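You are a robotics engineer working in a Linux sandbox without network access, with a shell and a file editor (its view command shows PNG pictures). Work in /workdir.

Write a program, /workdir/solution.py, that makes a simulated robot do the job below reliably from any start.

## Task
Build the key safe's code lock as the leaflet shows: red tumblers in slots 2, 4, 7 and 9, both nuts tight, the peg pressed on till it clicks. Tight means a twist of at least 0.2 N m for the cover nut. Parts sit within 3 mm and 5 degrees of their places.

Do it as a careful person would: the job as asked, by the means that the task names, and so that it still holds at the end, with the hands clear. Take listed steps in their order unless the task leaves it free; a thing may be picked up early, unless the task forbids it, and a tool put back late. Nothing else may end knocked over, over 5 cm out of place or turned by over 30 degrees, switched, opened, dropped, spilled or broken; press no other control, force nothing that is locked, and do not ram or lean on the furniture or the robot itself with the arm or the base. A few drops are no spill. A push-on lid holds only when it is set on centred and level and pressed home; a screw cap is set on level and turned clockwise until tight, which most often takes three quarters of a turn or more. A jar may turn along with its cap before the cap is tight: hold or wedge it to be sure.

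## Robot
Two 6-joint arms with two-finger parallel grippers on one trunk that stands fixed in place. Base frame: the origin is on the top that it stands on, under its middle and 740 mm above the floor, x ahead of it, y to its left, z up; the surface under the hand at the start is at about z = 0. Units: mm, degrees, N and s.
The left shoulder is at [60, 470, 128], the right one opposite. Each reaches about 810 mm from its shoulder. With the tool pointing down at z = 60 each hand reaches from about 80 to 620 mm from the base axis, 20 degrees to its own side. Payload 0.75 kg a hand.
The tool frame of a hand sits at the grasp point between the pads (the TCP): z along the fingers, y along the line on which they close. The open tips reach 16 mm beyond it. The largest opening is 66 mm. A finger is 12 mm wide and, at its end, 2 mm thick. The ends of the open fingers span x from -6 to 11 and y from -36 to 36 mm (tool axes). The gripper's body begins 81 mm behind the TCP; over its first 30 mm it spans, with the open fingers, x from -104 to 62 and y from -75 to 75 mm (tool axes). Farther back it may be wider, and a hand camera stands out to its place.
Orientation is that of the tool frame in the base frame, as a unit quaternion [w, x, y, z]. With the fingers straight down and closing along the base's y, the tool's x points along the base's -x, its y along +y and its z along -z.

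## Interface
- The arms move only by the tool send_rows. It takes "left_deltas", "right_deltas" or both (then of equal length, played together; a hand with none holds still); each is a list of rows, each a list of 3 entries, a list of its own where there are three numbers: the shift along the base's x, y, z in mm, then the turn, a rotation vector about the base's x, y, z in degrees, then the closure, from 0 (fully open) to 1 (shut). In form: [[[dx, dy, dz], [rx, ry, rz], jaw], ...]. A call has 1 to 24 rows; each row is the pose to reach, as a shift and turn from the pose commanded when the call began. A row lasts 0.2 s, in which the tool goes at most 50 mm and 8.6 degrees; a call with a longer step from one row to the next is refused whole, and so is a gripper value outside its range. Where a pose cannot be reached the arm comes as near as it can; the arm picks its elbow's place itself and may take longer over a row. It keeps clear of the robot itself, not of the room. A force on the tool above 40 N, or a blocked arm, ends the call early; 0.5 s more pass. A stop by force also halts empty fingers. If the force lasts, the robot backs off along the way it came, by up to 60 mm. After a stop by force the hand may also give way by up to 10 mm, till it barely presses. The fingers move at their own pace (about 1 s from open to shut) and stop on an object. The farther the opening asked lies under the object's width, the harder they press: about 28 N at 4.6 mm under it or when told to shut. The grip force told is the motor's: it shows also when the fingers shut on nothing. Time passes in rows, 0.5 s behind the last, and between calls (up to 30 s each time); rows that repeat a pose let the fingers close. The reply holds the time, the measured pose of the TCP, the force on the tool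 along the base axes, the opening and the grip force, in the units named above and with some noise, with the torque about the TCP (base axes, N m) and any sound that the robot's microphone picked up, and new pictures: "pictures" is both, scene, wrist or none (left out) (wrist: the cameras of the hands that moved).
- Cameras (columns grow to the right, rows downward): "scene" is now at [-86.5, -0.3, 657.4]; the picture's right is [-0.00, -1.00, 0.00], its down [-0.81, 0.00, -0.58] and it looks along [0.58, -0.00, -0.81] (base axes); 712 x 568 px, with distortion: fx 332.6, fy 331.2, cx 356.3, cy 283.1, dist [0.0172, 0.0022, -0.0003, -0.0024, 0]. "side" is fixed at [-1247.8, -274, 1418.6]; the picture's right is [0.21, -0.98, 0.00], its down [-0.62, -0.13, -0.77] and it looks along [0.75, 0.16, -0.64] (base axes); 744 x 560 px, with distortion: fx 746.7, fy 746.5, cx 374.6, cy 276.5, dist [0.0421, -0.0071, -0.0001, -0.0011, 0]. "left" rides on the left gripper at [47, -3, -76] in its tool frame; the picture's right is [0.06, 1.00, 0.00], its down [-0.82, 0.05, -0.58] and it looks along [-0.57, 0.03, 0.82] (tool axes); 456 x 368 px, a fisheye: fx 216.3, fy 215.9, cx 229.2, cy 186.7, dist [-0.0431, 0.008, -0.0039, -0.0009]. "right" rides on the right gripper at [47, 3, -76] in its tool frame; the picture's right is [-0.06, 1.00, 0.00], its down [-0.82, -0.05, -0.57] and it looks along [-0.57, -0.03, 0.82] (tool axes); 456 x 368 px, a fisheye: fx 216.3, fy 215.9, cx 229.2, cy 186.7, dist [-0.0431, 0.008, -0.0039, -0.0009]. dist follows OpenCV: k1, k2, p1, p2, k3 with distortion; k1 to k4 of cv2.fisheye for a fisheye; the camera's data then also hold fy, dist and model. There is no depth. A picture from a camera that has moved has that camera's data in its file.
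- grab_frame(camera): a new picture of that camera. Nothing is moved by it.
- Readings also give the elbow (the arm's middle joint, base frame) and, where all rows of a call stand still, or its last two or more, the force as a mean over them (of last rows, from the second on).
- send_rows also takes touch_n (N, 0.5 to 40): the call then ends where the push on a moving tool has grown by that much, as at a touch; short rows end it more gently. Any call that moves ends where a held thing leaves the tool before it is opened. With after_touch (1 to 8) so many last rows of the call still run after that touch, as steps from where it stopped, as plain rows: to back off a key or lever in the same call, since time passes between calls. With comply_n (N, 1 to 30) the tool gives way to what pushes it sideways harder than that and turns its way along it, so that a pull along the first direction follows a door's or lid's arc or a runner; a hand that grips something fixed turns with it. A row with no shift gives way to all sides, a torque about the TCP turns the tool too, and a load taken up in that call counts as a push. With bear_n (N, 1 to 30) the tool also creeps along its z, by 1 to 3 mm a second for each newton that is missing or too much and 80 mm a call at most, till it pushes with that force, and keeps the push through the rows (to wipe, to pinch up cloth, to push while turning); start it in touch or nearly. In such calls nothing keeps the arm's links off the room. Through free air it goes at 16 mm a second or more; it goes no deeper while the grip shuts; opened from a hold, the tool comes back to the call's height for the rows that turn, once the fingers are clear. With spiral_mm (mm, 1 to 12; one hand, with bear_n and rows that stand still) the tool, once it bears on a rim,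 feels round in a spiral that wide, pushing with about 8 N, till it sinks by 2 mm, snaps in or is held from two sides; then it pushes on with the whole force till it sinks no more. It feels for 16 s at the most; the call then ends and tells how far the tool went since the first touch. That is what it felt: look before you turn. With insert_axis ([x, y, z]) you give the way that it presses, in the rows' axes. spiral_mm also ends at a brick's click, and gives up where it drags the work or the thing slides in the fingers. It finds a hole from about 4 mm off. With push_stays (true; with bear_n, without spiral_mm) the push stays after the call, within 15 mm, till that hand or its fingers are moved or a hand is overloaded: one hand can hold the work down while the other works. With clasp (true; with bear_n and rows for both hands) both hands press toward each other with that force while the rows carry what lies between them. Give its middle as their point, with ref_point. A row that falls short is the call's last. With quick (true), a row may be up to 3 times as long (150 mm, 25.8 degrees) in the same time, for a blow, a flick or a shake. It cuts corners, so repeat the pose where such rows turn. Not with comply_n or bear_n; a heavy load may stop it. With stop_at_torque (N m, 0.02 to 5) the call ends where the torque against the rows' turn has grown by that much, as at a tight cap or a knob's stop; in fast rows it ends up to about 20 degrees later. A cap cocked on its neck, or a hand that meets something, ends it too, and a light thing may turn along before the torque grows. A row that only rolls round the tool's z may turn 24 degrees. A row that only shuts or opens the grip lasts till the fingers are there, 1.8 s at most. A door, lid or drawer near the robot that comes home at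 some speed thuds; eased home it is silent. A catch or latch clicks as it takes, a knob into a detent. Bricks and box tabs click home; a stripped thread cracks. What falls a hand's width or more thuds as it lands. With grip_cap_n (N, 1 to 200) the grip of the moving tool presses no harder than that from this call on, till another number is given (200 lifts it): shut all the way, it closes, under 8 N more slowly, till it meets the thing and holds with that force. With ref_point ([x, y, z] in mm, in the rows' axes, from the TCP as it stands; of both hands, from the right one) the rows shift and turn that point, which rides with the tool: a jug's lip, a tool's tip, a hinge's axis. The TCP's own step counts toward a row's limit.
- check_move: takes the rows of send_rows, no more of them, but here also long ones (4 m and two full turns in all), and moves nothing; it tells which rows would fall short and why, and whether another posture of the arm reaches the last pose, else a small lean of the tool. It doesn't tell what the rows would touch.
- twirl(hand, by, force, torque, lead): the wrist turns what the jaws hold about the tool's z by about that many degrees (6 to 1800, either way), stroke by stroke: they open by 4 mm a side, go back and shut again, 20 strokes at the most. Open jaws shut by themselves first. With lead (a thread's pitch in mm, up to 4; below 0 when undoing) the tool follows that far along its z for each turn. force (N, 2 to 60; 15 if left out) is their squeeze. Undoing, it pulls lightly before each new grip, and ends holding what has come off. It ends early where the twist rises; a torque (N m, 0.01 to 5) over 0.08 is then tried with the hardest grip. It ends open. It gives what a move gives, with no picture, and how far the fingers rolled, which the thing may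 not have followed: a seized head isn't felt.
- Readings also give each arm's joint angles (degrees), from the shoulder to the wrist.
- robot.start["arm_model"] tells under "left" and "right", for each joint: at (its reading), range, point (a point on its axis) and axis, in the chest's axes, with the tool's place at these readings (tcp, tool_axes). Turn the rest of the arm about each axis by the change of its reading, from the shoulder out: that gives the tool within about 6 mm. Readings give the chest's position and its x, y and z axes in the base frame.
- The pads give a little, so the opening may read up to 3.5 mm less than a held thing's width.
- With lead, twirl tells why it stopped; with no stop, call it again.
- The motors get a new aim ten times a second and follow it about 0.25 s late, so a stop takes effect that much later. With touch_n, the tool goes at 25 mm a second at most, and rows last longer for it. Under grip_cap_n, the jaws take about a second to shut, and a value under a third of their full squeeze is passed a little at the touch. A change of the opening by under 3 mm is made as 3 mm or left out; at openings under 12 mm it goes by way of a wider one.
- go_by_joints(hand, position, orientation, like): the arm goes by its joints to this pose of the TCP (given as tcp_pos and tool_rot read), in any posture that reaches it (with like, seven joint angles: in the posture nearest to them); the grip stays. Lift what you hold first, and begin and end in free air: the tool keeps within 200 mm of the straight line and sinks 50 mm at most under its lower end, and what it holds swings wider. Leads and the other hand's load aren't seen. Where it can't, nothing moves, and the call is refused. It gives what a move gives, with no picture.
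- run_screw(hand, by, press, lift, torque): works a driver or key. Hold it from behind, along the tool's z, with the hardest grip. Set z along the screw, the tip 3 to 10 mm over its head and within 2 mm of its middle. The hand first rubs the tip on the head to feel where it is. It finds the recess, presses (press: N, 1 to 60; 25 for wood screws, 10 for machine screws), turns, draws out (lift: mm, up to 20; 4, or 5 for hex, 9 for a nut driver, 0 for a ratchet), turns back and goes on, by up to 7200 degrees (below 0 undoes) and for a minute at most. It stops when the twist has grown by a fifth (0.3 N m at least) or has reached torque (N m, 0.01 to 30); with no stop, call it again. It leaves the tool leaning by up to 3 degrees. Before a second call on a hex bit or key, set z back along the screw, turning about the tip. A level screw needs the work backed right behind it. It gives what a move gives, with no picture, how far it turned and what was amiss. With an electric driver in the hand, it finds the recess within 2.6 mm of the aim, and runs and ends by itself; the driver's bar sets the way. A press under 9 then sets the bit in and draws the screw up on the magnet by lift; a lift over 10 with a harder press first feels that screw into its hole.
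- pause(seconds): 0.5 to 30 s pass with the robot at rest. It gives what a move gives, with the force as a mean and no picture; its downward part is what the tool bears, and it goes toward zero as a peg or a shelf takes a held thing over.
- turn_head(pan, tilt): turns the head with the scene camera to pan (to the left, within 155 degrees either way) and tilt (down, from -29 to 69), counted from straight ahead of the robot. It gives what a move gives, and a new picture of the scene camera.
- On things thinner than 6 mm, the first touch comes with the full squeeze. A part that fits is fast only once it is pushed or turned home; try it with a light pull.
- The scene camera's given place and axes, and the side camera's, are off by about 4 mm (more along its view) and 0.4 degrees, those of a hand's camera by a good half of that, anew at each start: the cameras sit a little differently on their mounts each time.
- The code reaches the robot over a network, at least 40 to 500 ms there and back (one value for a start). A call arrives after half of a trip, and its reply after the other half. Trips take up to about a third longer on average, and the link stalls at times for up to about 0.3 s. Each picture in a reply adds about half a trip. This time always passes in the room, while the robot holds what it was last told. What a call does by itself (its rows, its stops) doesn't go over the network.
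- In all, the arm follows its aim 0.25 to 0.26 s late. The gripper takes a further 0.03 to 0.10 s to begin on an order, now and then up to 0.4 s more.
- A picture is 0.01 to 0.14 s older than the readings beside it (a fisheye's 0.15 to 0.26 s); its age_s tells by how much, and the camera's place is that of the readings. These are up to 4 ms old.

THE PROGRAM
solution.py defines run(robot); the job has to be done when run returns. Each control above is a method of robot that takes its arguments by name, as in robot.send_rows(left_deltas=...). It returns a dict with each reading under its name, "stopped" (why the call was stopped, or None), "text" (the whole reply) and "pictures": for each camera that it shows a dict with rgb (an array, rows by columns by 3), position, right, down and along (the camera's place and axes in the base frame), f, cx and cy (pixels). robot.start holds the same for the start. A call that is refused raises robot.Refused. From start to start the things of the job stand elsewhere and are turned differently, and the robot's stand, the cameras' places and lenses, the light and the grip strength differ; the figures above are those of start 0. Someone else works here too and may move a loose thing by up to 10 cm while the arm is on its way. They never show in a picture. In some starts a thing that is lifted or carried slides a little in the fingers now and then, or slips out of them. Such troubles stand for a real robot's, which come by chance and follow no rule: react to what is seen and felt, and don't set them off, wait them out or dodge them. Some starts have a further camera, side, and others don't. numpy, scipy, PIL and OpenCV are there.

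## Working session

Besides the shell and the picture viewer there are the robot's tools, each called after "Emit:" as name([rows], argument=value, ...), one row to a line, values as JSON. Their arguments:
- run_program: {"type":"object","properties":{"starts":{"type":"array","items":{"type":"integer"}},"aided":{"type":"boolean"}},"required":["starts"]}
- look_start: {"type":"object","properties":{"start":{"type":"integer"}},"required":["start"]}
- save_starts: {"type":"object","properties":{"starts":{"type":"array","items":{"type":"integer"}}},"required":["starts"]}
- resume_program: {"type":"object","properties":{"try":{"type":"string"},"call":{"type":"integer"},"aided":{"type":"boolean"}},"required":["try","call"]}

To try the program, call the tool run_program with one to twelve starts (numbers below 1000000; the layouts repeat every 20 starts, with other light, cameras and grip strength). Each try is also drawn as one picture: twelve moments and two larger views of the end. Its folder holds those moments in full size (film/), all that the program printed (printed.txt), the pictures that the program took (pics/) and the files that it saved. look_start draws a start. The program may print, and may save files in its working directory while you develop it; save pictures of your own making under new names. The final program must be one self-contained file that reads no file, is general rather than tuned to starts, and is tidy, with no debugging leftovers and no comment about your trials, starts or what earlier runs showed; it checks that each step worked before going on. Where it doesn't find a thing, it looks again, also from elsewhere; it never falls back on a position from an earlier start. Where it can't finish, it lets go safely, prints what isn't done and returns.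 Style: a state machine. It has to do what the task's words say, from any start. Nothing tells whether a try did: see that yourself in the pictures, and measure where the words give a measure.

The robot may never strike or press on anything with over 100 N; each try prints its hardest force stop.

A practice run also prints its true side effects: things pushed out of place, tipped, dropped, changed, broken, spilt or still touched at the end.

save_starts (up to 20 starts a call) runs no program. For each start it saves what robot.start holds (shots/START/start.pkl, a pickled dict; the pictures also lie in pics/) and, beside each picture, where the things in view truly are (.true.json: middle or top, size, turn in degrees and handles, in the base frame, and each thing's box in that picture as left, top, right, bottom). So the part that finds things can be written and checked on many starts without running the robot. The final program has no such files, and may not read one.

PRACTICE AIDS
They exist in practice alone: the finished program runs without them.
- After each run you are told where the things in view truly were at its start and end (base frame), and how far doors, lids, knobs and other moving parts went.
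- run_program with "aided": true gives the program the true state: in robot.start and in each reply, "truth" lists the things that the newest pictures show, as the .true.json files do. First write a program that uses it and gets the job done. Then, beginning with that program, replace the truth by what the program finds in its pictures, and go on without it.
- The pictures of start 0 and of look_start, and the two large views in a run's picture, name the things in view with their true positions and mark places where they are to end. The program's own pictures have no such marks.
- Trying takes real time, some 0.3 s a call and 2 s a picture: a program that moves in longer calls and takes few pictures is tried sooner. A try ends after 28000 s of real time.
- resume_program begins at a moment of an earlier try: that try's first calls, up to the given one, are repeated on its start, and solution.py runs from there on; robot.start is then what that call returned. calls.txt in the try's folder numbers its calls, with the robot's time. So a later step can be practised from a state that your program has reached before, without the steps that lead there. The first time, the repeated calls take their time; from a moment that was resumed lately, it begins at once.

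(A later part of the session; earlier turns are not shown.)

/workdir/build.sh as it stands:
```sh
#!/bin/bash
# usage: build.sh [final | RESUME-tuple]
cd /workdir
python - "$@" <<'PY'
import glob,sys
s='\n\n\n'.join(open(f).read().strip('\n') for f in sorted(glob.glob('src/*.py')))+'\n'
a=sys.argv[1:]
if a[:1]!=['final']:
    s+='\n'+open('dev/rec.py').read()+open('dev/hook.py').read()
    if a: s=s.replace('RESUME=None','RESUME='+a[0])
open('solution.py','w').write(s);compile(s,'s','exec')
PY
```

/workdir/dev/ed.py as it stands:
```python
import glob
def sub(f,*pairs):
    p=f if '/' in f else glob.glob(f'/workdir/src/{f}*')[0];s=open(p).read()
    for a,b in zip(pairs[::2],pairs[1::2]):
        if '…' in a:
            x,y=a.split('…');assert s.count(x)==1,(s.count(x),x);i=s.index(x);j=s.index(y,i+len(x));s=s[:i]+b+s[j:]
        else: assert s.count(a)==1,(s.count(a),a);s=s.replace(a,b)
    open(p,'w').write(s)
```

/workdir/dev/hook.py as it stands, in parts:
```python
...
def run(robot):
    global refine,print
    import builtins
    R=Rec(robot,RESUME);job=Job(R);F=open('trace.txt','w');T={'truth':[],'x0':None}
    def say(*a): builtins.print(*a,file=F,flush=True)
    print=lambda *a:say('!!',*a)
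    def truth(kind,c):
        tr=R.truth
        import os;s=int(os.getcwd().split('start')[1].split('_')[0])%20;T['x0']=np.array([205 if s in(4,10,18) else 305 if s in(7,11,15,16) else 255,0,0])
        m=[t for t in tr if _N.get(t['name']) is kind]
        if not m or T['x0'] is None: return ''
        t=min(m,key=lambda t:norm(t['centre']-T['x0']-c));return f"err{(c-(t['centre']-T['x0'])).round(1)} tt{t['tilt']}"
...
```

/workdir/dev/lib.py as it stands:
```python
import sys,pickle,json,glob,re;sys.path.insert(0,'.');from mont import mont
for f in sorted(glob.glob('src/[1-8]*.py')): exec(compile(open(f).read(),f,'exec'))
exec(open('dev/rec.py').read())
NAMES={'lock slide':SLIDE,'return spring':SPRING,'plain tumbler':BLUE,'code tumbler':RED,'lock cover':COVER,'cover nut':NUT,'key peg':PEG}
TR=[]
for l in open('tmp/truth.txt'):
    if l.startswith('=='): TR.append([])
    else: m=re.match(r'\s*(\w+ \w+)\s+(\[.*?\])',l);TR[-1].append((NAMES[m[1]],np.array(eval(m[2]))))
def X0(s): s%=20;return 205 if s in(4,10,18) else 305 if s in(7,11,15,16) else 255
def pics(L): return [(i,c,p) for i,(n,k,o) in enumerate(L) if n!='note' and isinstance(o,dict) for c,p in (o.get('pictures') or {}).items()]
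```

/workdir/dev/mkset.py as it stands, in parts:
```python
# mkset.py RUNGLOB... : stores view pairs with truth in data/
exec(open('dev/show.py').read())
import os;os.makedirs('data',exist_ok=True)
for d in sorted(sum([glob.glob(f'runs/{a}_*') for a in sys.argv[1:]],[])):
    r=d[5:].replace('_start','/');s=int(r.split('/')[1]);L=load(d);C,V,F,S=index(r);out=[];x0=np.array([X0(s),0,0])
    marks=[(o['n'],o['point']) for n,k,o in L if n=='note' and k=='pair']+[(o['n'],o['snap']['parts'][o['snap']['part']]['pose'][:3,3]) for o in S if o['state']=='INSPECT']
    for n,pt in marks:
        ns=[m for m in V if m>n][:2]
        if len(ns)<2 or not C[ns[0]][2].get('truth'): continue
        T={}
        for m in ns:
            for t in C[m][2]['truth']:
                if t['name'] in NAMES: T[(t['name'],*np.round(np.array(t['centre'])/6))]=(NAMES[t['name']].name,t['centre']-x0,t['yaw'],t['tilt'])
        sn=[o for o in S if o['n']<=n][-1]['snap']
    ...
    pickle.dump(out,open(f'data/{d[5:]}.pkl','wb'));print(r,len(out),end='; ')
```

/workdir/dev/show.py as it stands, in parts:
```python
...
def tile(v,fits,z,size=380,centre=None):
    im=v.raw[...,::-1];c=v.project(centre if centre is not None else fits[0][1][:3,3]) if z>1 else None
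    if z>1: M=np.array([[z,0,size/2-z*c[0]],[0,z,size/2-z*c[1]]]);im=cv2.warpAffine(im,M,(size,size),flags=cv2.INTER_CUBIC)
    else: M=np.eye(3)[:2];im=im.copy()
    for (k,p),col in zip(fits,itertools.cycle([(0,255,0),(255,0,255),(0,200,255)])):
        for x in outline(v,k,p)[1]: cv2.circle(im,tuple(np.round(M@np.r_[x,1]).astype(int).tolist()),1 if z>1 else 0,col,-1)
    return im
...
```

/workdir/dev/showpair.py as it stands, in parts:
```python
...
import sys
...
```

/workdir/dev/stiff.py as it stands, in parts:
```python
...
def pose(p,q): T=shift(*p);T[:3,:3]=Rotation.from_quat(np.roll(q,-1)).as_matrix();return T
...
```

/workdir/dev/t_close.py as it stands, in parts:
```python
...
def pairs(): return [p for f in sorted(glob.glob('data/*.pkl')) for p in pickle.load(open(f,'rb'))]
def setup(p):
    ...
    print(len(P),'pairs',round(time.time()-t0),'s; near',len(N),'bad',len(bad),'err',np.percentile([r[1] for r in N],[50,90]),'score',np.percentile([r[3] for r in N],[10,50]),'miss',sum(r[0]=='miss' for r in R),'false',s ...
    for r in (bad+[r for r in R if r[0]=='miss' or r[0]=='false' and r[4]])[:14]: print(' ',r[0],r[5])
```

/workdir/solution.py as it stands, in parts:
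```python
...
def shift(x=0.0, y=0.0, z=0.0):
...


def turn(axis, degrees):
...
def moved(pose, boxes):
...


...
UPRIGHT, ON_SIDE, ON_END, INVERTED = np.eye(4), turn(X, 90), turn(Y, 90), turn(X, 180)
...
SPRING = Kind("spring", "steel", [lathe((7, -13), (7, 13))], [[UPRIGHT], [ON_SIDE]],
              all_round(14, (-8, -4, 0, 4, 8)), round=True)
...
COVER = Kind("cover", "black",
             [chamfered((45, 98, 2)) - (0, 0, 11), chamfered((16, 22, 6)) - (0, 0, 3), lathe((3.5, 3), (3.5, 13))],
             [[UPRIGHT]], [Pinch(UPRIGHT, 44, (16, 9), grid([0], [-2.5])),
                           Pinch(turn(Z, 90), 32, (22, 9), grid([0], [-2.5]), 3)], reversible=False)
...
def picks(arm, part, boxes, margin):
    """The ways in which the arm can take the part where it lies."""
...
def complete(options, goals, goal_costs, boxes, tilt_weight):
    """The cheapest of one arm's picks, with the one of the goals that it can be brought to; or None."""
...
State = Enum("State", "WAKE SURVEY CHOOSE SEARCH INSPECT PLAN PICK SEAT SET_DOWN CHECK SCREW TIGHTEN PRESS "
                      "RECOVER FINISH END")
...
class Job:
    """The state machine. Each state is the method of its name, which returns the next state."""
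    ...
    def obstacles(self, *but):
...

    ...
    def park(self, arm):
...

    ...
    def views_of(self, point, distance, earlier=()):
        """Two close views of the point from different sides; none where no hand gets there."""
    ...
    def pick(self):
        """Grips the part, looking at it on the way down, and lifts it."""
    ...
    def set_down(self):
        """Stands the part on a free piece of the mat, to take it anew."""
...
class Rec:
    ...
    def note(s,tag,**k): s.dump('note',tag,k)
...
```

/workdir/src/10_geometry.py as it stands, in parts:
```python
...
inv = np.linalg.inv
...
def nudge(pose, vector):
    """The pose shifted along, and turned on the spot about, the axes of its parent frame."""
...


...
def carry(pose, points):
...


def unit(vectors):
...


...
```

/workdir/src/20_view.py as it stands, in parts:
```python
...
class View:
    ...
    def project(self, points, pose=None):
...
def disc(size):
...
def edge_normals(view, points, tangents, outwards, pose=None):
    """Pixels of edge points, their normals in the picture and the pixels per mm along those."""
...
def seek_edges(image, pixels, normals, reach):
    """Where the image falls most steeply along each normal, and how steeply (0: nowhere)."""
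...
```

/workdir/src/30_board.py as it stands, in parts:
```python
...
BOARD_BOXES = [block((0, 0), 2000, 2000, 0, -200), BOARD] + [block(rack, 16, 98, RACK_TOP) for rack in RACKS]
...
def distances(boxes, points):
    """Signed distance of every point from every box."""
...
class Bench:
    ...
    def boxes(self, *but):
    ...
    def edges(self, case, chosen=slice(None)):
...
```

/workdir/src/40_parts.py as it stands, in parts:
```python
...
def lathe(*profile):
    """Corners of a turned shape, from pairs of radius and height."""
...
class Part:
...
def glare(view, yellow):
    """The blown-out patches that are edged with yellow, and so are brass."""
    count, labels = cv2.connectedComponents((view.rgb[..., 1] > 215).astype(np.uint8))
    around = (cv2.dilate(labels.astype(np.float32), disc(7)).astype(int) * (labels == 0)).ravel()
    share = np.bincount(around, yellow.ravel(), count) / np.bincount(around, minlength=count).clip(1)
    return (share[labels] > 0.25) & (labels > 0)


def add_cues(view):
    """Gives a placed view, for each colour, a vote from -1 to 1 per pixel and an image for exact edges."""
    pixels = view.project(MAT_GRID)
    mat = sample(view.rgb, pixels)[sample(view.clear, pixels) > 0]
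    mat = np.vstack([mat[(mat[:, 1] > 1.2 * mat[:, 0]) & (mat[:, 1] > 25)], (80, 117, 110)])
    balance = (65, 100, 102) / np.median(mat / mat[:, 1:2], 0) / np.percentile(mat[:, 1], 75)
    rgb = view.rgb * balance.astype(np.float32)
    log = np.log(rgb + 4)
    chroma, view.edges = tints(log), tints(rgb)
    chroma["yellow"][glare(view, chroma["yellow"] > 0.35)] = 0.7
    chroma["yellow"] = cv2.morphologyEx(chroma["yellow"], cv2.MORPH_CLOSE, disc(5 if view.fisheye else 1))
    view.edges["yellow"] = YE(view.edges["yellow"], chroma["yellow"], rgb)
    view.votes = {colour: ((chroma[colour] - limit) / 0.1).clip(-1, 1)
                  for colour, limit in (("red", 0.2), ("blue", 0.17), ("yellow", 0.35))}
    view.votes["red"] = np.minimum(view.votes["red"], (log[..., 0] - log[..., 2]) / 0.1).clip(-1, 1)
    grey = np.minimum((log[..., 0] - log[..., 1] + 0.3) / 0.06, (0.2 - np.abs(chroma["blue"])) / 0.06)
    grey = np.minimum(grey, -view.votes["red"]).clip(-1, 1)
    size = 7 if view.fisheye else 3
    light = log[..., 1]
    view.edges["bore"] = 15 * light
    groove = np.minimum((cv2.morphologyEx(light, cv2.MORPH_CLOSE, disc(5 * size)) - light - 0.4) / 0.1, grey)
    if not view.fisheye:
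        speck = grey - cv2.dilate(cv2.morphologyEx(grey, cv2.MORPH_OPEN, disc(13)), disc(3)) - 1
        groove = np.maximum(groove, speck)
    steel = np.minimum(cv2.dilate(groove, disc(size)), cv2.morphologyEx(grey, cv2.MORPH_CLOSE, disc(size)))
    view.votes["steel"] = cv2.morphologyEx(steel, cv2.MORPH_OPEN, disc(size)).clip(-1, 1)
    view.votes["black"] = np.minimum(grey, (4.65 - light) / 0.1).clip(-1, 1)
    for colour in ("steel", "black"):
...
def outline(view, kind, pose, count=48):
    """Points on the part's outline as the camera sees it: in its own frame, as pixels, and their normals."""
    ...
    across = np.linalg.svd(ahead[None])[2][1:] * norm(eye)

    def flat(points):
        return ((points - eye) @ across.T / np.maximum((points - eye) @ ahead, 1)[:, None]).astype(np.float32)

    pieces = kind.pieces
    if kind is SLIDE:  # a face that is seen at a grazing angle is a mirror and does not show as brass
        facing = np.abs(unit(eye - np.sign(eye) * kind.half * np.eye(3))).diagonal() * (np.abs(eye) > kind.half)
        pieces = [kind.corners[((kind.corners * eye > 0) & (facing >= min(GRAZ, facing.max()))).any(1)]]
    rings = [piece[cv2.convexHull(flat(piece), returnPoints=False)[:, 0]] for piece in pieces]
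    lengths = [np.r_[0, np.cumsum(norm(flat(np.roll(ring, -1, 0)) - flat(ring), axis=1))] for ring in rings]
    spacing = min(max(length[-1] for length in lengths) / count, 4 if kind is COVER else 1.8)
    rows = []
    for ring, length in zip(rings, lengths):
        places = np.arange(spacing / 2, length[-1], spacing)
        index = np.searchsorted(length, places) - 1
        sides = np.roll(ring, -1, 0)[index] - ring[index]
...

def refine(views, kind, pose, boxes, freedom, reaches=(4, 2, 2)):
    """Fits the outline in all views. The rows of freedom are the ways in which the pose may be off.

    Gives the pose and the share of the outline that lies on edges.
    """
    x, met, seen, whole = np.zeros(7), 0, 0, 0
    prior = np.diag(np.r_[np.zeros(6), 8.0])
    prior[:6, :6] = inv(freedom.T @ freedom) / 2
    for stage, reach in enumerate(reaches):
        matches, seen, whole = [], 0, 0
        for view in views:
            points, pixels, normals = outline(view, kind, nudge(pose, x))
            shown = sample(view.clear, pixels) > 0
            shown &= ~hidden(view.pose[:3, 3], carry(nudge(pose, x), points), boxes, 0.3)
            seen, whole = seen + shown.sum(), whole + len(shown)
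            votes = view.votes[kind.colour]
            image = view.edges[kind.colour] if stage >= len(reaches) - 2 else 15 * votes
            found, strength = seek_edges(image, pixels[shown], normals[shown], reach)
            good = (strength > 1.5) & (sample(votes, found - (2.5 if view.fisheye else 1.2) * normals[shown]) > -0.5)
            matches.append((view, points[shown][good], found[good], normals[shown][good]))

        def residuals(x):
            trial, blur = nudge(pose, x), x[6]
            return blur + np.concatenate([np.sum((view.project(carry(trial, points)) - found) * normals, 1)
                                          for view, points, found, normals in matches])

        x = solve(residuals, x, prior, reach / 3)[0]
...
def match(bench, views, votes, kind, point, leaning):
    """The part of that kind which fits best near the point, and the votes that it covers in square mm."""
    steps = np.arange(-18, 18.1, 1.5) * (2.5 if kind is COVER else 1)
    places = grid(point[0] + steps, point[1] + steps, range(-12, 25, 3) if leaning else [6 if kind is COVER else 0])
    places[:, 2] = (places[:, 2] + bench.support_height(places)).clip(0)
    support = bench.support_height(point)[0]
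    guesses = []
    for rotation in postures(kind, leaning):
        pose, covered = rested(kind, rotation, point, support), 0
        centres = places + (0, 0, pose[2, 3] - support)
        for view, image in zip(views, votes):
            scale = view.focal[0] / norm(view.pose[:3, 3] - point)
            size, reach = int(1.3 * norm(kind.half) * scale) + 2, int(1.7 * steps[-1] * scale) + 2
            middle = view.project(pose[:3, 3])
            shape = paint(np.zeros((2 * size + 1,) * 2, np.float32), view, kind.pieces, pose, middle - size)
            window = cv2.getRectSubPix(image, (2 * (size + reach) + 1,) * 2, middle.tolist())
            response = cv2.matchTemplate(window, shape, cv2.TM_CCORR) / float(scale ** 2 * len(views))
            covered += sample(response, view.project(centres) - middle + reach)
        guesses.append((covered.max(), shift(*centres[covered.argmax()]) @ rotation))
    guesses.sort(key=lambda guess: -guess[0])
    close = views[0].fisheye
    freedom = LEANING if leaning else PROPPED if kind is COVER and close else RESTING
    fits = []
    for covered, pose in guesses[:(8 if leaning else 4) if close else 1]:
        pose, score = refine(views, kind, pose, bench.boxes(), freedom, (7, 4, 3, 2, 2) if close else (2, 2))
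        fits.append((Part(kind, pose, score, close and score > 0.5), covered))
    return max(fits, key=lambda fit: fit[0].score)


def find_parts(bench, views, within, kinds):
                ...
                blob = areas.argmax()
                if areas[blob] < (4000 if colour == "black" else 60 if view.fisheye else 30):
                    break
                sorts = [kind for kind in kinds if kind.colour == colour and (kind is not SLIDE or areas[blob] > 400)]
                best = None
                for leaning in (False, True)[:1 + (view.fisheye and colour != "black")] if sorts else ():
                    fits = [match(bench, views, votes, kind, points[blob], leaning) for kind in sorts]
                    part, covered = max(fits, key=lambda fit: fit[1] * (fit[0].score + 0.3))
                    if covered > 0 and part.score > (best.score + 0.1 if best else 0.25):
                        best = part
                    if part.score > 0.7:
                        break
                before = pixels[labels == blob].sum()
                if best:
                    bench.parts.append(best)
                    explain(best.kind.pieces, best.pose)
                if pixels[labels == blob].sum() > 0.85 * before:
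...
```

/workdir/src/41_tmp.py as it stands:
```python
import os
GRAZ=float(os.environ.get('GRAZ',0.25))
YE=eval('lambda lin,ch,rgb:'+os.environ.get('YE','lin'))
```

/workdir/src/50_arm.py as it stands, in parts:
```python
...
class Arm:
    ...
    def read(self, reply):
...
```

```bash
cd /workdir && rm src/41_tmp.py && cat > tmp/e.py <<'EOF'
exec(open('dev/ed.py').read())
sub('40',
'''    chroma["yellow"][glare(…    view.votes = {''','''    chroma["yellow"][glare(view, chroma["yellow"] > 0.35)] = 0.7
    chroma["yellow"] = cv2.morphologyEx(chroma["yellow"], cv2.MORPH_CLOSE, disc(5 if view.fisheye else 1))
    brass = 0.5 * rgb[..., 1] - 0.8 * rgb[..., 2]  # high also on walls that mirror the mat
    view.edges["yellow"] = np.where(chroma["yellow"] > 0.69, brass.clip(0), brass)
''',
'min(GRAZ, facing.max())','min(0.25, facing.max())',
'''def refine(views,''','''def bore_rim(view, kind, pose):
    """The same for the mouth of the part's bore, if that faces the camera."""
    camera = inv(pose) @ view.pose
    around = lathe((1, 0))[:24 if kind.bore and abs(unit(camera[:3, 3])[2]) > 0.5 else 0]
    points = kind.bore * around + (0, 0, np.copysign(kind.half[2], camera[2, 3]))
    return points, *edge_normals(view, points, np.cross(around, [0, 0, 1]), -around, camera)[:2]


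def refine(views,''',
'''        for view in views:
            points, pixels, normals = outline(view, kind, nudge(pose, x))
''','''        for view, trace in itertools.product(views, (outline, bore_rim)):
            points, pixels, normals = trace(view, kind, nudge(pose, x))
''',
'''            found, strength = seek_edges(image, pixels[shown], normals[shown], reach)
            good =''','''            image = view.edges["bore"] if trace is bore_rim else image
            found, strength = seek_edges(image, pixels[shown], normals[shown], reach)
            good =''',
'''        fits.append((Part(''','''        corners = carry(pose, kind.corners)
        afloat, sunk = distances(bench.boxes(), corners).min(), -distances(BOARD_BOXES[:2], corners).min()
        if leaning:
            score -= 0.1 * max(afloat - 2, sunk - 2.5, 0)
        fits.append((Part(''',
'guesses[:(8 if leaning else 4) if close else 1]','guesses[:(12 if leaning else 4) if close else 1]',
'best.score + 0.1 if best','best.score + 0.15 if best')
EOF
python tmp/e.py; python dev/t_true.py yellow; python dev/t_close.py yellow
```

```text
check nut                n  4 s [0.68 0.69 0.69] mean [-0.1 -0.4 -1.1] err [1.1 1.5 1.6] tilt [1.4 2 2.1] ('024/5', 346)
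check peg                n  1 s [0.79 0.79 0.79] mean [0.6 0.6 -0.3] err [0.9 0.9 0.9] tilt [0.6 0.6 0.6] ('026/2', 534)
check slide              n  9 s [0.66 0.69 0.81] mean [-0.1 0.1 -1.7] err [1.6 2.3 3.3] tilt [0.6 1.9 2.5] ('023/2', 28)
follow_nut nut           n 37 s [0.75 0.78 0.83] mean [-0.3 -0.1 -0.7] err [1 1.3 1.9] tilt [0.6 1.4 1.8] ('026/2', 418)
follow_part nut          n  8 s [0.72 0.76 0.84] mean [0.2 -0.2 -1] err [1 1.3 1.4] tilt [0.3 0.6 0.9] ('024/5', 329)
follow_part peg          n  2 s [0.81 0.83 0.89] mean [1.3 -0.3 -0.7] err [1.5 1.7 1.7] tilt [0.2 0.2 0.2] ('026/2', 508)
follow_part slide        n 25 s [0.03 0.38 0.91] mean [0.4 -0.7 -0.5] err [0.9 4.6 5] tilt [1.6 59.9 90] ('024/5', 18)
pair nut                 n 26 s [0.41 0.71 0.78] mean [0.1 -0.1 -1.3] err [1.1 2 2.2] tilt [5.1 9.4 11] ('025/13', 19)
pair slide               n 24 s [0.71 0.76 0.89] mean [0.4 -0.2 -1.6] err [1.7 2.6 9.5] tilt [1.7 5.4 9.7] ('025/7', 6)
watch_load nut           n 22 s [0.62 0.76 0.92] mean [0.4 0.2 -1.9] err [2.2 2.9 3.6] tilt [0.9 1.9 3.5] ('026/2', 411)
watch_load peg           n  9 s [0.82 0.83 0.87] mean [0.3 0.1 -0.4] err [0.8 1 1.1] tilt [0.3 1.5 2.5] ('026/2', 511)
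watch_load slide         n 69 s [0.62 0.76 0.88] mean [-0.3 0.1 0] err [1.4 3.6 6.6] tilt [1.8 3.8 6.2] ('024/5', 33)
80 pairs 41 s; near 80 bad 3 err [0.73 1.21] score [0.71 0.86] miss 0 false 0 false exact 0
  near 025/18 15 nut [227 -51 14] tt133 -> nut e[0.7 0.6 -1.4] t131 s0.80
  near 025/4 15 nut [48 -339 19] tt0 -> nut e[-3.6 -3.1 6.2] t90 s0.27
  near 025/7 6 slide [164 -2 24] tt0 -> slide e[0 2.2 -0.8] t0 s0.50
```

```bash
cd /workdir && sed -i 's/for x in outline(v,k,p)\[1\]:/for x in np.vstack([outline(v,k,p)[1],bore_rim(v,k,p)[1]]):/' dev/show.py && python dev/showpair.py yellow 025/10:15 025/14:20 025/18:15 025/4:15 z=5 s=300 c=4; cat > tmp/v.py <<'EOF'
import sys
sys.argv=['x']
exec(open('dev/t_close.py').read())
p=[p for p in pairs() if p['run']=='025/4' and p['ns'][0]==15][0];j,vs=setup(p);v=vs[1]
c=v.project(np.array([48,-339,25.])).astype(int);print(v.rgb[c[1]-6,c[0]-34:c[0]+24:3].astype(int).tolist())
EOF
python tmp/v.py
```

```text
025/10:15 [('nut', array([162.9, -170.6, 18.4]), 0, np.float64(0.7))]
025/14:20 [('nut', array([82.3, -360.2, 8.7]), 34, np.float64(0.88))]
025/18:15 [('nut', array([227.7, -50.4, 12.6]), 49, np.float64(0.8))]
025/4:15 [('nut', array([44.4, -342.1, 25.2]), 90, np.float64(0.27))]
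[[220, 208, 188], [213, 202, 183], [203, 191, 174], [187, 176, 160], [179, 167, 149], [202, 182, 139], [254, 252, 208], [252, 253, 217], [253, 254, 222], [254, 254, 225], [254, 254, 226], [253, 253, 221], [254, 252, 221], [254, 254, 227], [254, 253, 223], [254, 254, 222], [251, 252, 213], [156, 172, 141], [111, 145, 133], [106, 143, 133]]
```

View /workdir/tmp/a.png

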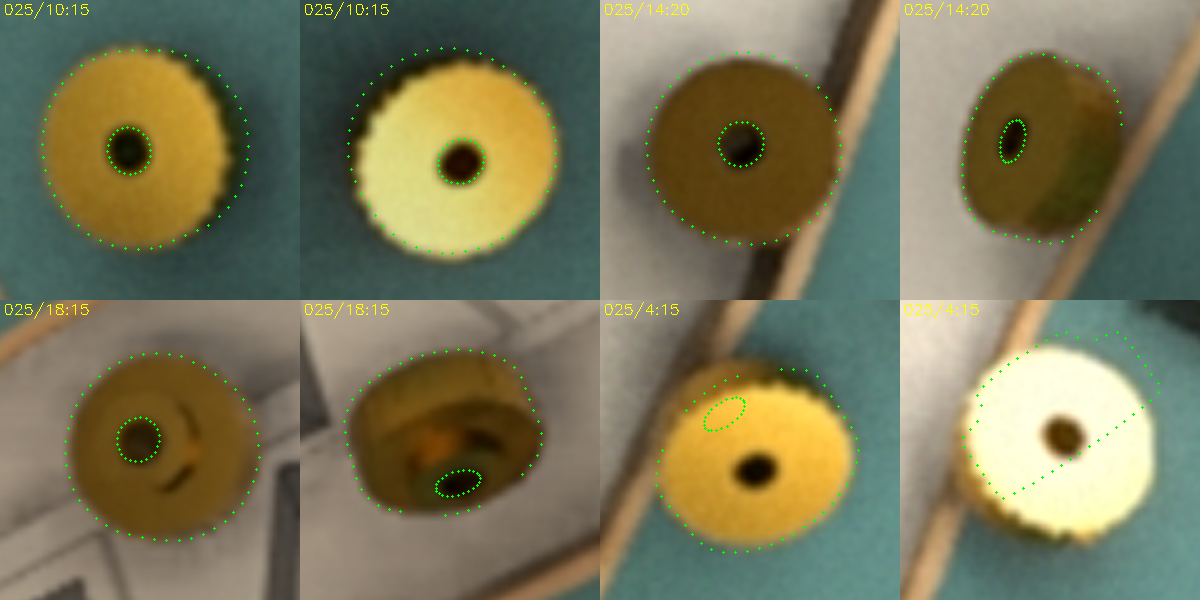

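```bash
cd /workdir && cat > tmp/e.py <<'EOF'
exec(open('dev/ed.py').read())
sub('40','(view.rgb[..., 1] > 215).astype(np.uint8))','(green > max(0.9 * green.max(), 190)).astype(np.uint8))',
'''    count, labels = cv2.connectedComponents(''','''    green = view.rgb[..., 1]
    count, labels = cv2.connectedComponents(''',
'share[labels] > 0.25','share[labels] > 0.12',
'view.edges["bore"] = 15 * light','view.edges["bore"] = rgb[..., 0]')
EOF
python tmp/e.py; python dev/t_true.py yellow | grep nut; python dev/t_close.py yellow;  python dev/t_close.py steel
```

```text
check nut                n  4 s [0.74 0.74 0.76] mean [-0.1 -0.3 -0.8] err [0.9 1.1 1.2] tilt [1.3 1.7 1.9] ('024/5', 346)
follow_nut nut           n 37 s [0.79 0.82 0.88] mean [-0.3 -0.2 -0.2] err [0.7 0.9 1.2] tilt [0.6 1.3 2.1] ('026/2', 418)
follow_part nut          n  8 s [0.83 0.85 0.9] mean [0.1 -0.2 -0.8] err [0.9 1.1 1.1] tilt [0.3 0.4 0.6] ('026/2', 402)
pair nut                 n 26 s [0.79 0.83 0.88] mean [0.1 -0.2 -1.2] err [1.3 1.9 2.2] tilt [1.7 3.4 4.9] ('025/8', 20)
watch_load nut           n 22 s [0.65 0.79 0.95] mean [0.2 0.1 -0.8] err [1.1 1.9 2] tilt [0.7 1.7 2.4] ('026/2', 406)
80 pairs 36 s; near 80 bad 2 err [0.73 1.23] score [0.82 0.88] miss 0 false 0 false exact 0
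  near 025/18 15 nut [227 -51 14] tt133 -> nut e[0.8 0.6 -1.4] t131 s0.82
  near 025/7 6 slide [164 -2 24] tt0 -> slide e[0.1 2.3 -0.7] t0 s0.51
158 pairs 47 s; near 46 bad 6 err [0.34 0.8] score [0.5 0.7] miss 1 false 37 false exact 5
  near 024/3 34 spring [88 -232 19] tt90 -> spring e[-0.5 -0.2 -0.1] t90 s0.27
  near 025/17 8 spring [218 10 7] tt90 -> spring e[2.5 0.5 0] t90 s0.37
  near 025/17 11 spring [218 10 7] tt90 -> spring e[-1.1 -2.2 7.2] t73 s0.52
  near 025/18 8 spring [219 59 7] tt90 -> spring e[0.2 -0.2 0.1] t90 s0.43
  near 025/18 11 spring [219 59 7] tt90 -> spring e[2.5 -0.7 0] t90 s0.42
  near 025/7 11 spring [169 127 25] tt0 -> spring e[0.7 0 0.1] t0 s0.48
  false 023/2 30 spring [-36 0 37] t84 s0.80
  false 023/2 30 spring [-46 50 33] t30 s0.53
  false 025/15 23 spring [263 114 7] t90 s0.53
  miss 025/4 10 spring [153 -178 25] tt0
  false 025/6 6 spring [239 86 13] t0 s0.59
  false 025/6 6 spring [236 93 27] t65 s0.81
```

```bash
cd /workdir && ./build.sh && cat dev/exp_views.py >> solution.py && python - <<'EOF'
exec(open('/workdir/dev/lib.py').read())
for i,t in enumerate(TR): print(i,[c.tolist() for k,c in t if k is SPRING],end=' ')
EOF
grep "spring" tmp/truth.txt | cut -c1-110 | cat -n | awk '{print $1-1,$NF}' | tr '\n' ';'
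```

```text
0 [[397.0, 124.0, 25.0]] 1 [[340.0, -45.0, 25.0]] 2 [[373.0, 162.0, 25.0]] 3 [[393.0, -197.0, 25.0]] 4 [[358.0, -178.0, 25.0]] 5 [[401.0, 156.0, 25.0]] 6 [[348.0, 45.0, 25.0]] 7 [[474.0, 127.0, 25.0]] 8 [[409.0, -56.0, 25.0]] 9 [[390.0, 191.0, 25.0]] 10 [[283.0, 14.0, 25.0]] 11 [[477.0, 140.0, 25.0]] 12 [[396.0, 100.0, 25.0]] 13 [[429.0, -2.0, 25.0]] 14 [[379.0, 98.0, 25.0]] 15 [[481.0, 115.0, 25.0]] 16 [[489.0, 203.0, 25.0]] 17 [[473.0, 10.0, 7.0]] 18 [[424.0, 59.0, 7.0]] 19 [[437.0, -93.0, 25.0]] 0 {};1 {};2 {};3 {};4 {};5 {};6 {};7 {};8 {};9 {};10 {};11 {};12 {};13 {};14 {};15 {};16 {};17 {};18 {};19 {};
```

Emit:
run_program(starts=[30,39], aided=true)

```text
start 30: the program ran to its end; ended at 80 s after 31 calls; force stops 0; side effects: ks spring is still touched; picture: runs/027_start30/film.png
truly, at the start (base frame, mm): lock slide middle [320.0, 157.0, 24.0], turned 24.0 degrees; return spring middle [283.0, 14.0, 25.0], turned 174.0 degrees; plain tumbler middle [303.0, 230.0, 26.0], turned 50.0 degrees; code tumbler middle [223.0, 192.0, 26.0], turned -103.0 degrees; plain tumbler middle [129.0, 239.0, 26.0], turned -148.0 degrees; code tumbler middle [134.0, 155.0, 26.0], turned 72.0 degrees; plain tumbler middle [242.0, 335.0, 26.0], turned -79.0 degrees; plain tumbler middle [194.0, 182.0, 26.0], turned -124.0 degrees; code tumbler middle [355.0, 300.0, 26.0], turned 90.0 degrees; plain tumbler middle [99.0, 84.0, 26.0], turned -46.0 degrees; code tumbler middle [69.0, 168.0, 4.0], turned -106.0 degrees; plain tumbler middle [204.0, 134.0, 26.0], turned 33.0 degrees; lock cover middle [175.0, -235.0, 33.0], turned -90.0 degrees; cover nut middle [368.0, -170.0, 19.0], turned 26.0 degrees; cover nut middle [260.0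, -171.0, 19.0], turned -71.0 degrees; key peg middle [295.0, -339.0, 21.0], turned 67.0 degrees
truly, at the end (base frame, mm): lock slide middle [320.0, 157.0, 24.0], turned 24.0 degrees; return spring middle [282.0, 16.0, 52.0], turned 174.0 degrees; plain tumbler middle [303.0, 230.0, 26.0], turned 50.0 degrees; code tumbler middle [223.0, 192.0, 26.0], turned -103.0 degrees; plain tumbler middle [129.0, 239.0, 26.0], turned -148.0 degrees; code tumbler middle [134.0, 155.0, 26.0], turned 72.0 degrees; plain tumbler middle [242.0, 335.0, 26.0], turned -79.0 degrees; plain tumbler middle [194.0, 182.0, 26.0], turned -124.0 degrees; code tumbler middle [355.0, 300.0, 26.0], turned 90.0 degrees; plain tumbler middle [99.0, 84.0, 26.0], turned -46.0 degrees; code tumbler middle [69.0, 168.0, 4.0], turned -106.0 degrees; plain tumbler middle [204.0, 134.0, 26.0], turned 33.0 degrees; lock cover middle [175.0, -235.0, 33.0], turned -90.0 degrees; cover nut middle [368.0, -170.0, 19.0], turned 26.0 degrees; cover nut middle [260.0, -171.0, 19.0], turned -71.0 degrees; key peg middle [293.0, -339.0, 21.0], turned 137.0 degrees
 line 1534, in pick
    self.watch_load()
    ~~~~~~~~~~~~~~~^^
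  File "solution.py", line 1795, in g
    if after: after(s,r,*a)
              ~~~~~^^^^^^^^
  File "solution.py", line 1830, in watched
    say(f'  load #{R.n} h{f1(gap(inv(s.transfer.grasp),s.held))} s{T["sc"][-2]:.2f}/{T["sc"][-1]:.2f} o{s.transfer.arm.opening} seat{f1(gap(s.seat_pose(),s.part.pose)[:3])}',truth(s.part.kind,s.part.centre))
                                                                   ~^^^^^^
KeyError: 'sc'

done 0 calls 31 attempts [0, 0, 0, 0, 0, 0, 0, 0, 0, 0, 0, 0, 0, 0, 0, 0]

start 39: the program ran to its end; ended at 97 s after 31 calls; force stops 0; side effects: ks spring is still touched; picture: runs/027_start39/film.png
truly, at the start (base frame, mm): lock slide middle [373.0, 84.0, 24.0], turned -109.0 degrees; return spring middle [437.0, -93.0, 25.0], turned 47.0 degrees; plain tumbler middle [314.0, 340.0, 26.0], turned 154.0 degrees; code tumbler middle [252.0, 142.0, 26.0], turned -99.0 degrees; plain tumbler middle [243.0, 307.0, 26.0], turned 155.0 degrees; code tumbler middle [121.0, 281.0, 14.0], turned 92.0 degrees; plain tumbler middle [354.0, 290.0, 26.0], turned -126.0 degrees; plain tumbler middle [172.0, -28.0, 26.0], turned 27.0 degrees; code tumbler middle [258.0, 219.0, 26.0], turned 102.0 degrees; plain tumbler middle [111.0, 73.0, 7.0], turned 89.0 degrees; code tumbler middle [243.0, 335.0, 26.0], turned 4.0 degrees; plain tumbler middle [255.0, 261.0, 26.0], turned -68.0 degrees; lock cover middle [225.0, -235.0, 33.0], turned -90.0 degrees; cover nut middle [404.0, -142.0, 19.0], turned -61.0 degrees; cover nut middle [326.0, -344.0, 19.0], turned 63.0 degrees; key peg middle [392.0, -227.0, 21.0], turned -133.0 degrees
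truly, at the end (base frame, mm): lock slide middle [373.0, 84.0, 24.0], turned -109.0 degrees; return spring middle [436.0, -95.0, 52.0], turned 47.0 degrees; plain tumbler middle [314.0, 340.0, 26.0], turned 154.0 degrees; code tumbler middle [252.0, 142.0, 26.0], turned -99.0 degrees; plain tumbler middle [243.0, 307.0, 26.0], turned 155.0 degrees; code tumbler middle [121.0, 281.0, 14.0], turned 92.0 degrees; plain tumbler middle [354.0, 290.0, 26.0], turned -126.0 degrees; plain tumbler middle [172.0, -28.0, 26.0], turned 27.0 degrees; code tumbler middle [258.0, 219.0, 26.0], turned 102.0 degrees; plain tumbler middle [111.0, 73.0, 7.0], turned 89.0 degrees; code tumbler middle [243.0, 335.0, 26.0], turned 4.0 degrees; plain tumbler middle [255.0, 261.0, 26.0], turned -68.0 degrees; lock cover middle [225.0, -235.0, 33.0], turned -90.0 degrees; cover nut middle [404.0, -142.0, 19.0], turned -61.0 degrees; cover nut middle [326.0, -344.0, 19.0], turned 63.0 degrees; key peg middle [391.0, -226.0, 21.0], turned 157.0 degrees
 line 1534, in pick
    self.watch_load()
    ~~~~~~~~~~~~~~~^^
  File "solution.py", line 1795, in g
    if after: after(s,r,*a)
              ~~~~~^^^^^^^^
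  File "solution.py", line 1830, in watched
    say(f'  load #{R.n} h{f1(gap(inv(s.transfer.grasp),s.held))} s{T["sc"][-2]:.2f}/{T["sc"][-1]:.2f} o{s.transfer.arm.opening} seat{f1(gap(s.seat_pose(),s.part.pose)[:3])}',truth(s.part.kind,s.part.centre))
                                                                   ~^^^^^^
KeyError: 'sc'

done 0 calls 31 attempts [0, 0, 0, 0, 0, 0, 0, 0, 0, 0, 0, 0, 0, 0, 0, 0]
```

```bash
cd /workdir && python dev/mkset.py 027; sed -i "s/T={'truth':\[\],'x0':None}/T={'truth':[],'x0':None,'sc':[0,0]}/" dev/hook.py && cat > dev/exp_views.py <<'EOF'
# data collection: views of the spring, laid down at various places
def _collect(s):
    import os;R=s.robot;n=int(os.getcwd().split('start')[1]);rng=np.random.default_rng(n);n%=20
    x0=np.array([205 if n in(4,10,18) else 305 if n in(7,11,15,16) else 255,0,0]);tr=R.start['truth']
    def shots(c,k):
        vs=[]
        for i in range(k):
            R.note('pair',n=R.n,point=c);vs+=s.views_of(c,65,vs)
    def spring(): return [t for t in R.truth if t['name']=='return spring'][0]
    for y in(40,-40): s.views_of(np.array([0,y,37.]),110)
    c=[t for t in tr if t['name']=='return spring'][0]['centre']-x0;shots(c,2)
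    s.bench.parts=[p for p in s.bench.parts if p.kind is not SPRING];s.part=p=Part(SPRING,shift(*(spring()['centre']-x0)),1,True);s.bench.parts.append(p)
    spots=[(-140,150,7),(-98,290,19),(100,380,7),(28,37,44),(-140,-120,7),(-30,-170,31),(120,-380,7),(-85,-40,19),(45,250,28.3),(217,-100,7)]
    Job.follow_part=lambda s,v:0
    for sp in rng.permutation(spots):
        if distances([b for q in s.bench.parts if q is not p and q.kind is not COVER for b in moved(q.pose,q.kind.boxes)],sp).min()<22: continue
        goals=np.array([shift(*sp)@turn(Z,y)@ON_SIDE@m for y in (rng.uniform(0,360,6) if sp[0]<200 else [0]) for m in SPRING.symmetries])
        pl=[complete(picks(a,p,s.obstacles(p),1),goals,np.zeros(len(goals)),s.obstacles(p)[1:],.7) for a in s.arms];pl=[x for x in pl if x]
        if pl:
            s.transfer=min(pl,key=lambda x:x.cost)
            try: s.pick();s.set_down()
            except Setback as e: print(e);break
            shots(sp,2);p.pose=s.transfer.goal.copy();p.pose[:3,3]=spring()['centre']-x0
            for a in s.arms: s.park(a)
            R.grab_frame(camera='scene')
    return State.END
Job.choose=_collect
EOF
./build.sh && cat dev/exp_views.py >> solution.py
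```

```text
027/30 9; 027/39 9; 
```

Emit:
run_program(starts=[30,39,33], aided=true)

```text
start 30: the program ran to its end; ended at 105 s after 41 calls; force stops 0; side effects: none; picture: runs/028_start30/film.png
truly, at the start (base frame, mm): lock slide middle [320.0, 157.0, 24.0], turned 24.0 degrees; return spring middle [283.0, 14.0, 25.0], turned 174.0 degrees; plain tumbler middle [303.0, 230.0, 26.0], turned 50.0 degrees; code tumbler middle [223.0, 192.0, 26.0], turned -103.0 degrees; plain tumbler middle [129.0, 239.0, 26.0], turned -148.0 degrees; code tumbler middle [134.0, 155.0, 26.0], turned 72.0 degrees; plain tumbler middle [242.0, 335.0, 26.0], turned -79.0 degrees; plain tumbler middle [194.0, 182.0, 26.0], turned -124.0 degrees; code tumbler middle [355.0, 300.0, 26.0], turned 90.0 degrees; plain tumbler middle [99.0, 84.0, 26.0], turned -46.0 degrees; code tumbler middle [69.0, 168.0, 4.0], turned -106.0 degrees; plain tumbler middle [204.0, 134.0, 26.0], turned 33.0 degrees; lock cover middle [175.0, -235.0, 33.0], turned -90.0 degrees; cover nut middle [368.0, -170.0, 19.0], turned 26.0 degrees; cover nut middle [260.0, -171.0, 19.0], turned -71.0 degrees; key peg middle [295.0, -339.0, 21.0], turned 67.0 degrees
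truly, at the end (base frame, mm): lock slide middle [320.0, 157.0, 24.0], turned 24.0 degrees; return spring middle [311.0, -476.0, 7.0], turned -83.0 degrees; plain tumbler middle [303.0, 230.0, 26.0], turned 50.0 degrees; code tumbler middle [223.0, 192.0, 26.0], turned -103.0 degrees; plain tumbler middle [129.0, 239.0, 26.0], turned -148.0 degrees; code tumbler middle [134.0, 155.0, 26.0], turned 72.0 degrees; plain tumbler middle [242.0, 335.0, 26.0], turned -79.0 degrees; plain tumbler middle [194.0, 182.0, 26.0], turned -124.0 degrees; code tumbler middle [355.0, 300.0, 26.0], turned 90.0 degrees; plain tumbler middle [99.0, 84.0, 26.0], turned -46.0 degrees; code tumbler middle [69.0, 168.0, 4.0], turned -106.0 degrees; plain tumbler middle [204.0, 134.0, 26.0], turned 33.0 degrees; lock cover middle [175.0, -235.0, 33.0], turned -90.0 degrees; cover nut middle [368.0, -170.0, 19.0], turned 26.0 degrees; cover nut middle [260.0, -171.0, 19.0], turned -70.0 degrees; key peg middle [293.0, -339.0, 21.0], turned 137.0 degrees
done 0 calls 41 attempts [0, 0, 0, 0, 0, 0, 0, 0, 0, 0, 0, 0, 0, 0, 0, 0]

start 39: the program ran to its end; ended at 344 s after 136 calls; force stops 0; side effects: none; picture: runs/028_start39/film.png
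truly, at the start (base frame, mm): lock slide middle [373.0, 84.0, 24.0], turned -109.0 degrees; return spring middle [437.0, -93.0, 25.0], turned 47.0 degrees; plain tumbler middle [314.0, 340.0, 26.0], turned 154.0 degrees; code tumbler middle [252.0, 142.0, 26.0], turned -99.0 degrees; plain tumbler middle [243.0, 307.0, 26.0], turned 155.0 degrees; code tumbler middle [121.0, 281.0, 14.0], turned 92.0 degrees; plain tumbler middle [354.0, 290.0, 26.0], turned -126.0 degrees; plain tumbler middle [172.0, -28.0, 26.0], turned 27.0 degrees; code tumbler middle [258.0, 219.0, 26.0], turned 102.0 degrees; plain tumbler middle [111.0, 73.0, 7.0], turned 89.0 degrees; code tumbler middle [243.0, 335.0, 26.0], turned 4.0 degrees; plain tumbler middle [255.0, 261.0, 26.0], turned -68.0 degrees; lock cover middle [225.0, -235.0, 33.0], turned -90.0 degrees; cover nut middle [404.0, -142.0, 19.0], turned -61.0 degrees; cover nut middle [326.0, -344.0, 19.0], turned 63.0 degrees; key peg middle [392.0, -227.0, 21.0], turned -133.0 degrees
truly, at the end (base frame, mm): lock slide middle [373.0, 84.0, 24.0], turned -109.0 degrees; return spring middle [299.0, 253.0, 29.0], turned -105.0 degrees; plain tumbler middle [314.0, 340.0, 26.0], turned 154.0 degrees; code tumbler middle [252.0, 142.0, 26.0], turned -99.0 degrees; plain tumbler middle [243.0, 307.0, 26.0], turned 155.0 degrees; code tumbler middle [121.0, 281.0, 14.0], turned 92.0 degrees; plain tumbler middle [354.0, 290.0, 26.0], turned -126.0 degrees; plain tumbler middle [172.0, -28.0, 26.0], turned 27.0 degrees; code tumbler middle [258.0, 219.0, 26.0], turned 102.0 degrees; plain tumbler middle [111.0, 73.0, 7.0], turned 89.0 degrees; code tumbler middle [243.0, 335.0, 26.0], turned 4.0 degrees; plain tumbler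 middle [255.0, 261.0, 26.0], turned -68.0 degrees; lock cover middle [225.0, -235.0, 33.0], turned -90.0 degrees; cover nut middle [404.0, -142.0, 19.0], turned -61.0 degrees; cover nut middle [326.0, -344.0, 19.0], turned 63.0 degrees; key peg middle [391.0, -226.0, 21.0], turned 157.0 degrees
done 0 calls 136 attempts [0, 0, 0, 0, 0, 0, 0, 0, 0, 0, 0, 0, 0, 0, 0, 0]

start 33: the program ran to its end; ended at 280 s after 120 calls; force stops 0; side effects: none; picture: runs/028_start33/film.png
truly, at the start (base frame, mm): lock slide middle [401.0, -184.0, 24.0], turned -123.0 degrees; return spring middle [429.0, -2.0, 25.0], turned -89.0 degrees; plain tumbler middle [329.0, -17.0, 26.0], turned -178.0 degrees; code tumbler middle [325.0, 190.0, 26.0], turned 131.0 degrees; plain tumbler middle [111.0, 345.0, 7.0], turned 75.0 degrees; code tumbler middle [122.0, 252.0, 7.0], turned 90.0 degrees; plain tumbler middle [325.0, 279.0, 26.0], turned 83.0 degrees; plain tumbler middle [228.0, 122.0, 26.0], turned -70.0 degrees; code tumbler middle [379.0, 241.0, 26.0], turned 88.0 degrees; plain tumbler middle [176.0, 341.0, 26.0], turned 169.0 degrees; code tumbler middle [145.0, 180.0, 26.0], turned -21.0 degrees; plain tumbler middle [384.0, 332.0, 26.0], turned -91.0 degrees; lock cover middle [225.0, -235.0, 33.0], turned -90.0 degrees; cover nut middle [395.0, -71.0, 19.0], turned 64.0 degrees; cover nut middle [358.0, -321.0, 19.0], turned -145.0 degrees; key peg middle [369.0, -275.0, 21.0], turned -149.0 degrees
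truly, at the end (base frame, mm): lock slide middle [401.0, -184.0, 24.0], turned -123.0 degrees; return spring middle [430.0, 375.0, 7.0], turned -94.0 degrees; plain tumbler middle [329.0, -17.0, 26.0], turned -178.0 degrees; code tumbler middle [325.0, 190.0, 26.0], turned 131.0 degrees; plain tumbler middle [111.0, 345.0, 7.0], turned 75.0 degrees; code tumbler middle [122.0, 252.0, 7.0], turned 90.0 degrees; plain tumbler middle [325.0, 279.0, 26.0], turned 83.0 degrees; plain tumbler middle [228.0, 122.0, 26.0], turned -70.0 degrees; code tumbler middle [379.0, 241.0, 26.0], turned 88.0 degrees; plain tumbler middle [176.0, 341.0, 26.0], turned 169.0 degrees; code tumbler middle [145.0, 180.0, 26.0], turned -21.0 degrees; plain tumbler middle [384.0, 332.0, 26.0], turned -91.0 degrees; lock cover middle [225.0, -235.0, 33.0], turned -90.0 degrees; cover nut middle [395.0, -71.0, 19.0], turned 64.0 degrees; cover nut middle [358.0, -321.0, 19.0], turned -145.0 degrees; key peg middle [368.0, -273.0, 21.0], turned 141.0 degrees
done 0 calls 120 attempts [0, 0, 0, 0, 0, 0, 0, 0, 0, 0, 0, 0, 0, 0, 0, 0]
```

```bash
cd /workdir && python dev/mkset.py 028; grep -h '!!' runs/028*/trace.txt; sed -i 's/\[:14\]: print/[:30]: print/' dev/t_close.py; python dev/t_close.py steel
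```

```text
028/30 4; 028/33 14; 028/39 16; !! the grip missed the spring
!! the grip missed the spring
210 pairs 75 s; near 78 bad 27 err [0.5 1.96] score [0.42 0.68] miss 9 false 65 false exact 11
  near 024/3 34 spring [88 -232 19] tt90 -> spring e[-0.5 -0.2 -0.1] t90 s0.27
  near 025/17 8 spring [218 10 7] tt90 -> spring e[2.5 0.5 0] t90 s0.37
  near 025/17 11 spring [218 10 7] tt90 -> spring e[-1.1 -2.2 7.2] t73 s0.52
  near 025/18 8 spring [219 59 7] tt90 -> spring e[0.2 -0.2 0.1] t90 s0.43
  near 025/18 11 spring [219 59 7] tt90 -> spring e[2.5 -0.7 0] t90 s0.42
  near 025/7 11 spring [169 127 25] tt0 -> spring e[0.7 0 0.1] t0 s0.48
  near 028/30 31 spring [121 -381 7] tt90 -> spring e[-1 1.8 0] t90 s0.44
  near 028/30 33 spring [121 -381 7] tt90 -> spring e[-0.4 -0.1 0.1] t90 s0.42
  near 028/33 11 spring [174 -2 25] tt0 -> spring e[1.1 1.4 0.1] t0 s0.66
  near 028/33 13 spring [174 -2 25] tt0 -> spring e[0.7 1.9 0] t0 s0.59
  near 028/33 26 spring [-142 151 7] tt90 -> spring e[0.7 -4 6.3] t33 s0.69
  near 028/33 43 spring [120 -380 7] tt90 -> spring e[-0.1 -0.2 0.1] t90 s0.38
  near 028/33 45 spring [120 -380 7] tt90 -> spring e[1.8 0.1 0] t90 s0.42
  near 028/33 60 spring [-140 -119 7] tt90 -> spring e[0.6 -0.9 0] t90 s0.45
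  near 028/33 62 spring [-140 -119 7] tt90 -> spring e[0.7 -0.9 0] t90 s0.49
  near 028/33 110 spring [101 381 7] tt90 -> spring e[-0.1 -0.9 0.2] t90 s0.50
  near 028/33 112 spring [101 381 7] tt90 -> spring e[-0.2 2.3 0.1] t90 s0.35
  near 028/39 29 spring [-140 -120 7] tt90 -> spring e[-0.6 -0.9 0.1] t90 s0.47
  near 028/39 31 spring [-140 -120 7] tt90 -> spring e[-0.6 -0.3 0] t90 s0.48
  near 028/39 46 spring [-140 151 7] tt90 -> spring e[0.1 0.5 0.2] t90 s0.33
  near 028/39 48 spring [-140 151 7] tt90 -> spring e[0.5 0.5 0.2] t90 s0.47
  near 028/39 62 spring [100 377 7] tt90 -> spring e[-1.6 -1.6 0] t90 s0.49
  near 028/39 64 spring [100 377 7] tt90 -> spring e[-0.1 -0.3 -0.1] t90 s0.41
  near 028/39 78 spring [-97 292 19] tt90 -> spring e[-0.9 -1.7 0] t90 s0.45
  near 028/39 80 spring [-97 292 19] tt90 -> spring e[-1.3 1 -0.1] t90 s0.46
  near 028/39 131 spring [44 253 29] tt90 -> spring e[0.1 -1.2 -0.6] t90 s0.42
  near 028/39 133 spring [44 253 29] tt90 -> spring e[-0.5 -1.5 -0.4] t90 s0.44
  false 023/2 30 spring [-36 0 37] t84 s0.80
  false 023/2 30 spring [-46 50 33] t30 s0.53
  false 025/15 23 spring [263 114 7] t90 s0.53
```

```bash
cd /workdir && cat > tmp/v.py <<'EOF'
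import sys
sys.argv=['x']
exec(open('dev/t_close.py').read())
for p in pairs():
    if p['run'][:3]=='028': print(p['run'],p['ns'][0],[(t[1],t[2]) for t in p['truth'] if t[0]=='spring'],end=';')
EOF
python tmp/v.py | sed 's/array//g'; python dev/showpair.py steel 024/3:34 025/17:8 028/33:26 028/39:78 028/39:131 028/39:97 028/39:114 025/4:10 028/33:11 025/7:11 z=2.2 s=160 c=8 m raw
```

```text
028/30 12 [(([78, 14, 25]), 174.0)];028/30 14 [(([78, 14, 25]), 174.0)];028/30 31 [(([121, -381, 7]), 88.0)];028/30 33 [(([121, -381, 7]), 88.0)];028/33 11 [(([174, -2, 25]), -89.0)];028/33 13 [(([174, -2, 25]), -89.0)];028/33 26 [(([-142, 151, 7]), 6.0)];028/33 28 [(([-142, 151, 7]), 6.0)];028/33 43 [(([120, -380, 7]), -57.0)];028/33 45 [(([120, -380, 7]), -57.0)];028/33 60 [(([-140, -119, 7]), 13.0)];028/33 62 [(([-140, -119, 7]), 13.0)];028/33 77 [(([28, 34, 45]), -57.0)];028/33 79 [(([28, 34, 45]), -57.0)];028/33 94 [(([-30, -170, 31]), -8.0)];028/33 96 [(([-30, -170, 31]), -8.0)];028/33 110 [(([101, 381, 7]), -91.0)];028/33 112 [(([101, 381, 7]), -91.0)];028/39 11 [(([182, -93, 25]), 47.0)];028/39 13 [(([182, -93, 25]), 47.0)];028/39 29 [(([-140, -120, 7]), -104.0)];028/39 31 [(([-140, -120, 7]), -104.0)];028/39 46 [(([-140, 151, 7]), 23.0)];028/39 48 [(([-140, 151, 7]), 23.0)];028/39 62 [(([100, 377, 7]), 91.0)];028/39 64 [(([100, 377, 7]), 91.0)];028/39 78 [(([-97, 292, 19]), 39.0)];028/39 80 [(([-97, 292, 19]), 39.0)];028/39 94 [(([27, 36, 45]), 20.0)];028/39 96 [(([27, 36, 45]), 20.0)];028/39 111 [(([-29, -170, 31]), -28.0)];028/39 113 [(([-29, -170, 31]), -28.0)];028/39 131 [(([44, 253, 29]), -105.0)];028/39 133 [(([44, 253, 29]), -105.0)];024/3:34 []
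025/17:8 []
028/33:26 []
028/39:78 []
028/39:131 []Traceback (most recent call last):
  File "/workdir/dev/showpair.py", line 8, in <module>
    r,n=a.split(':');p=[p for p in P if p['run']==r and p['ns'][0]==int(n)][0]
                       ~~~~~~~~~~~~~~~~~~~~~~~~~~~~~~~~~~~~~~~~~~~~~~~~~~~~^^^
IndexError: list index out of range
```

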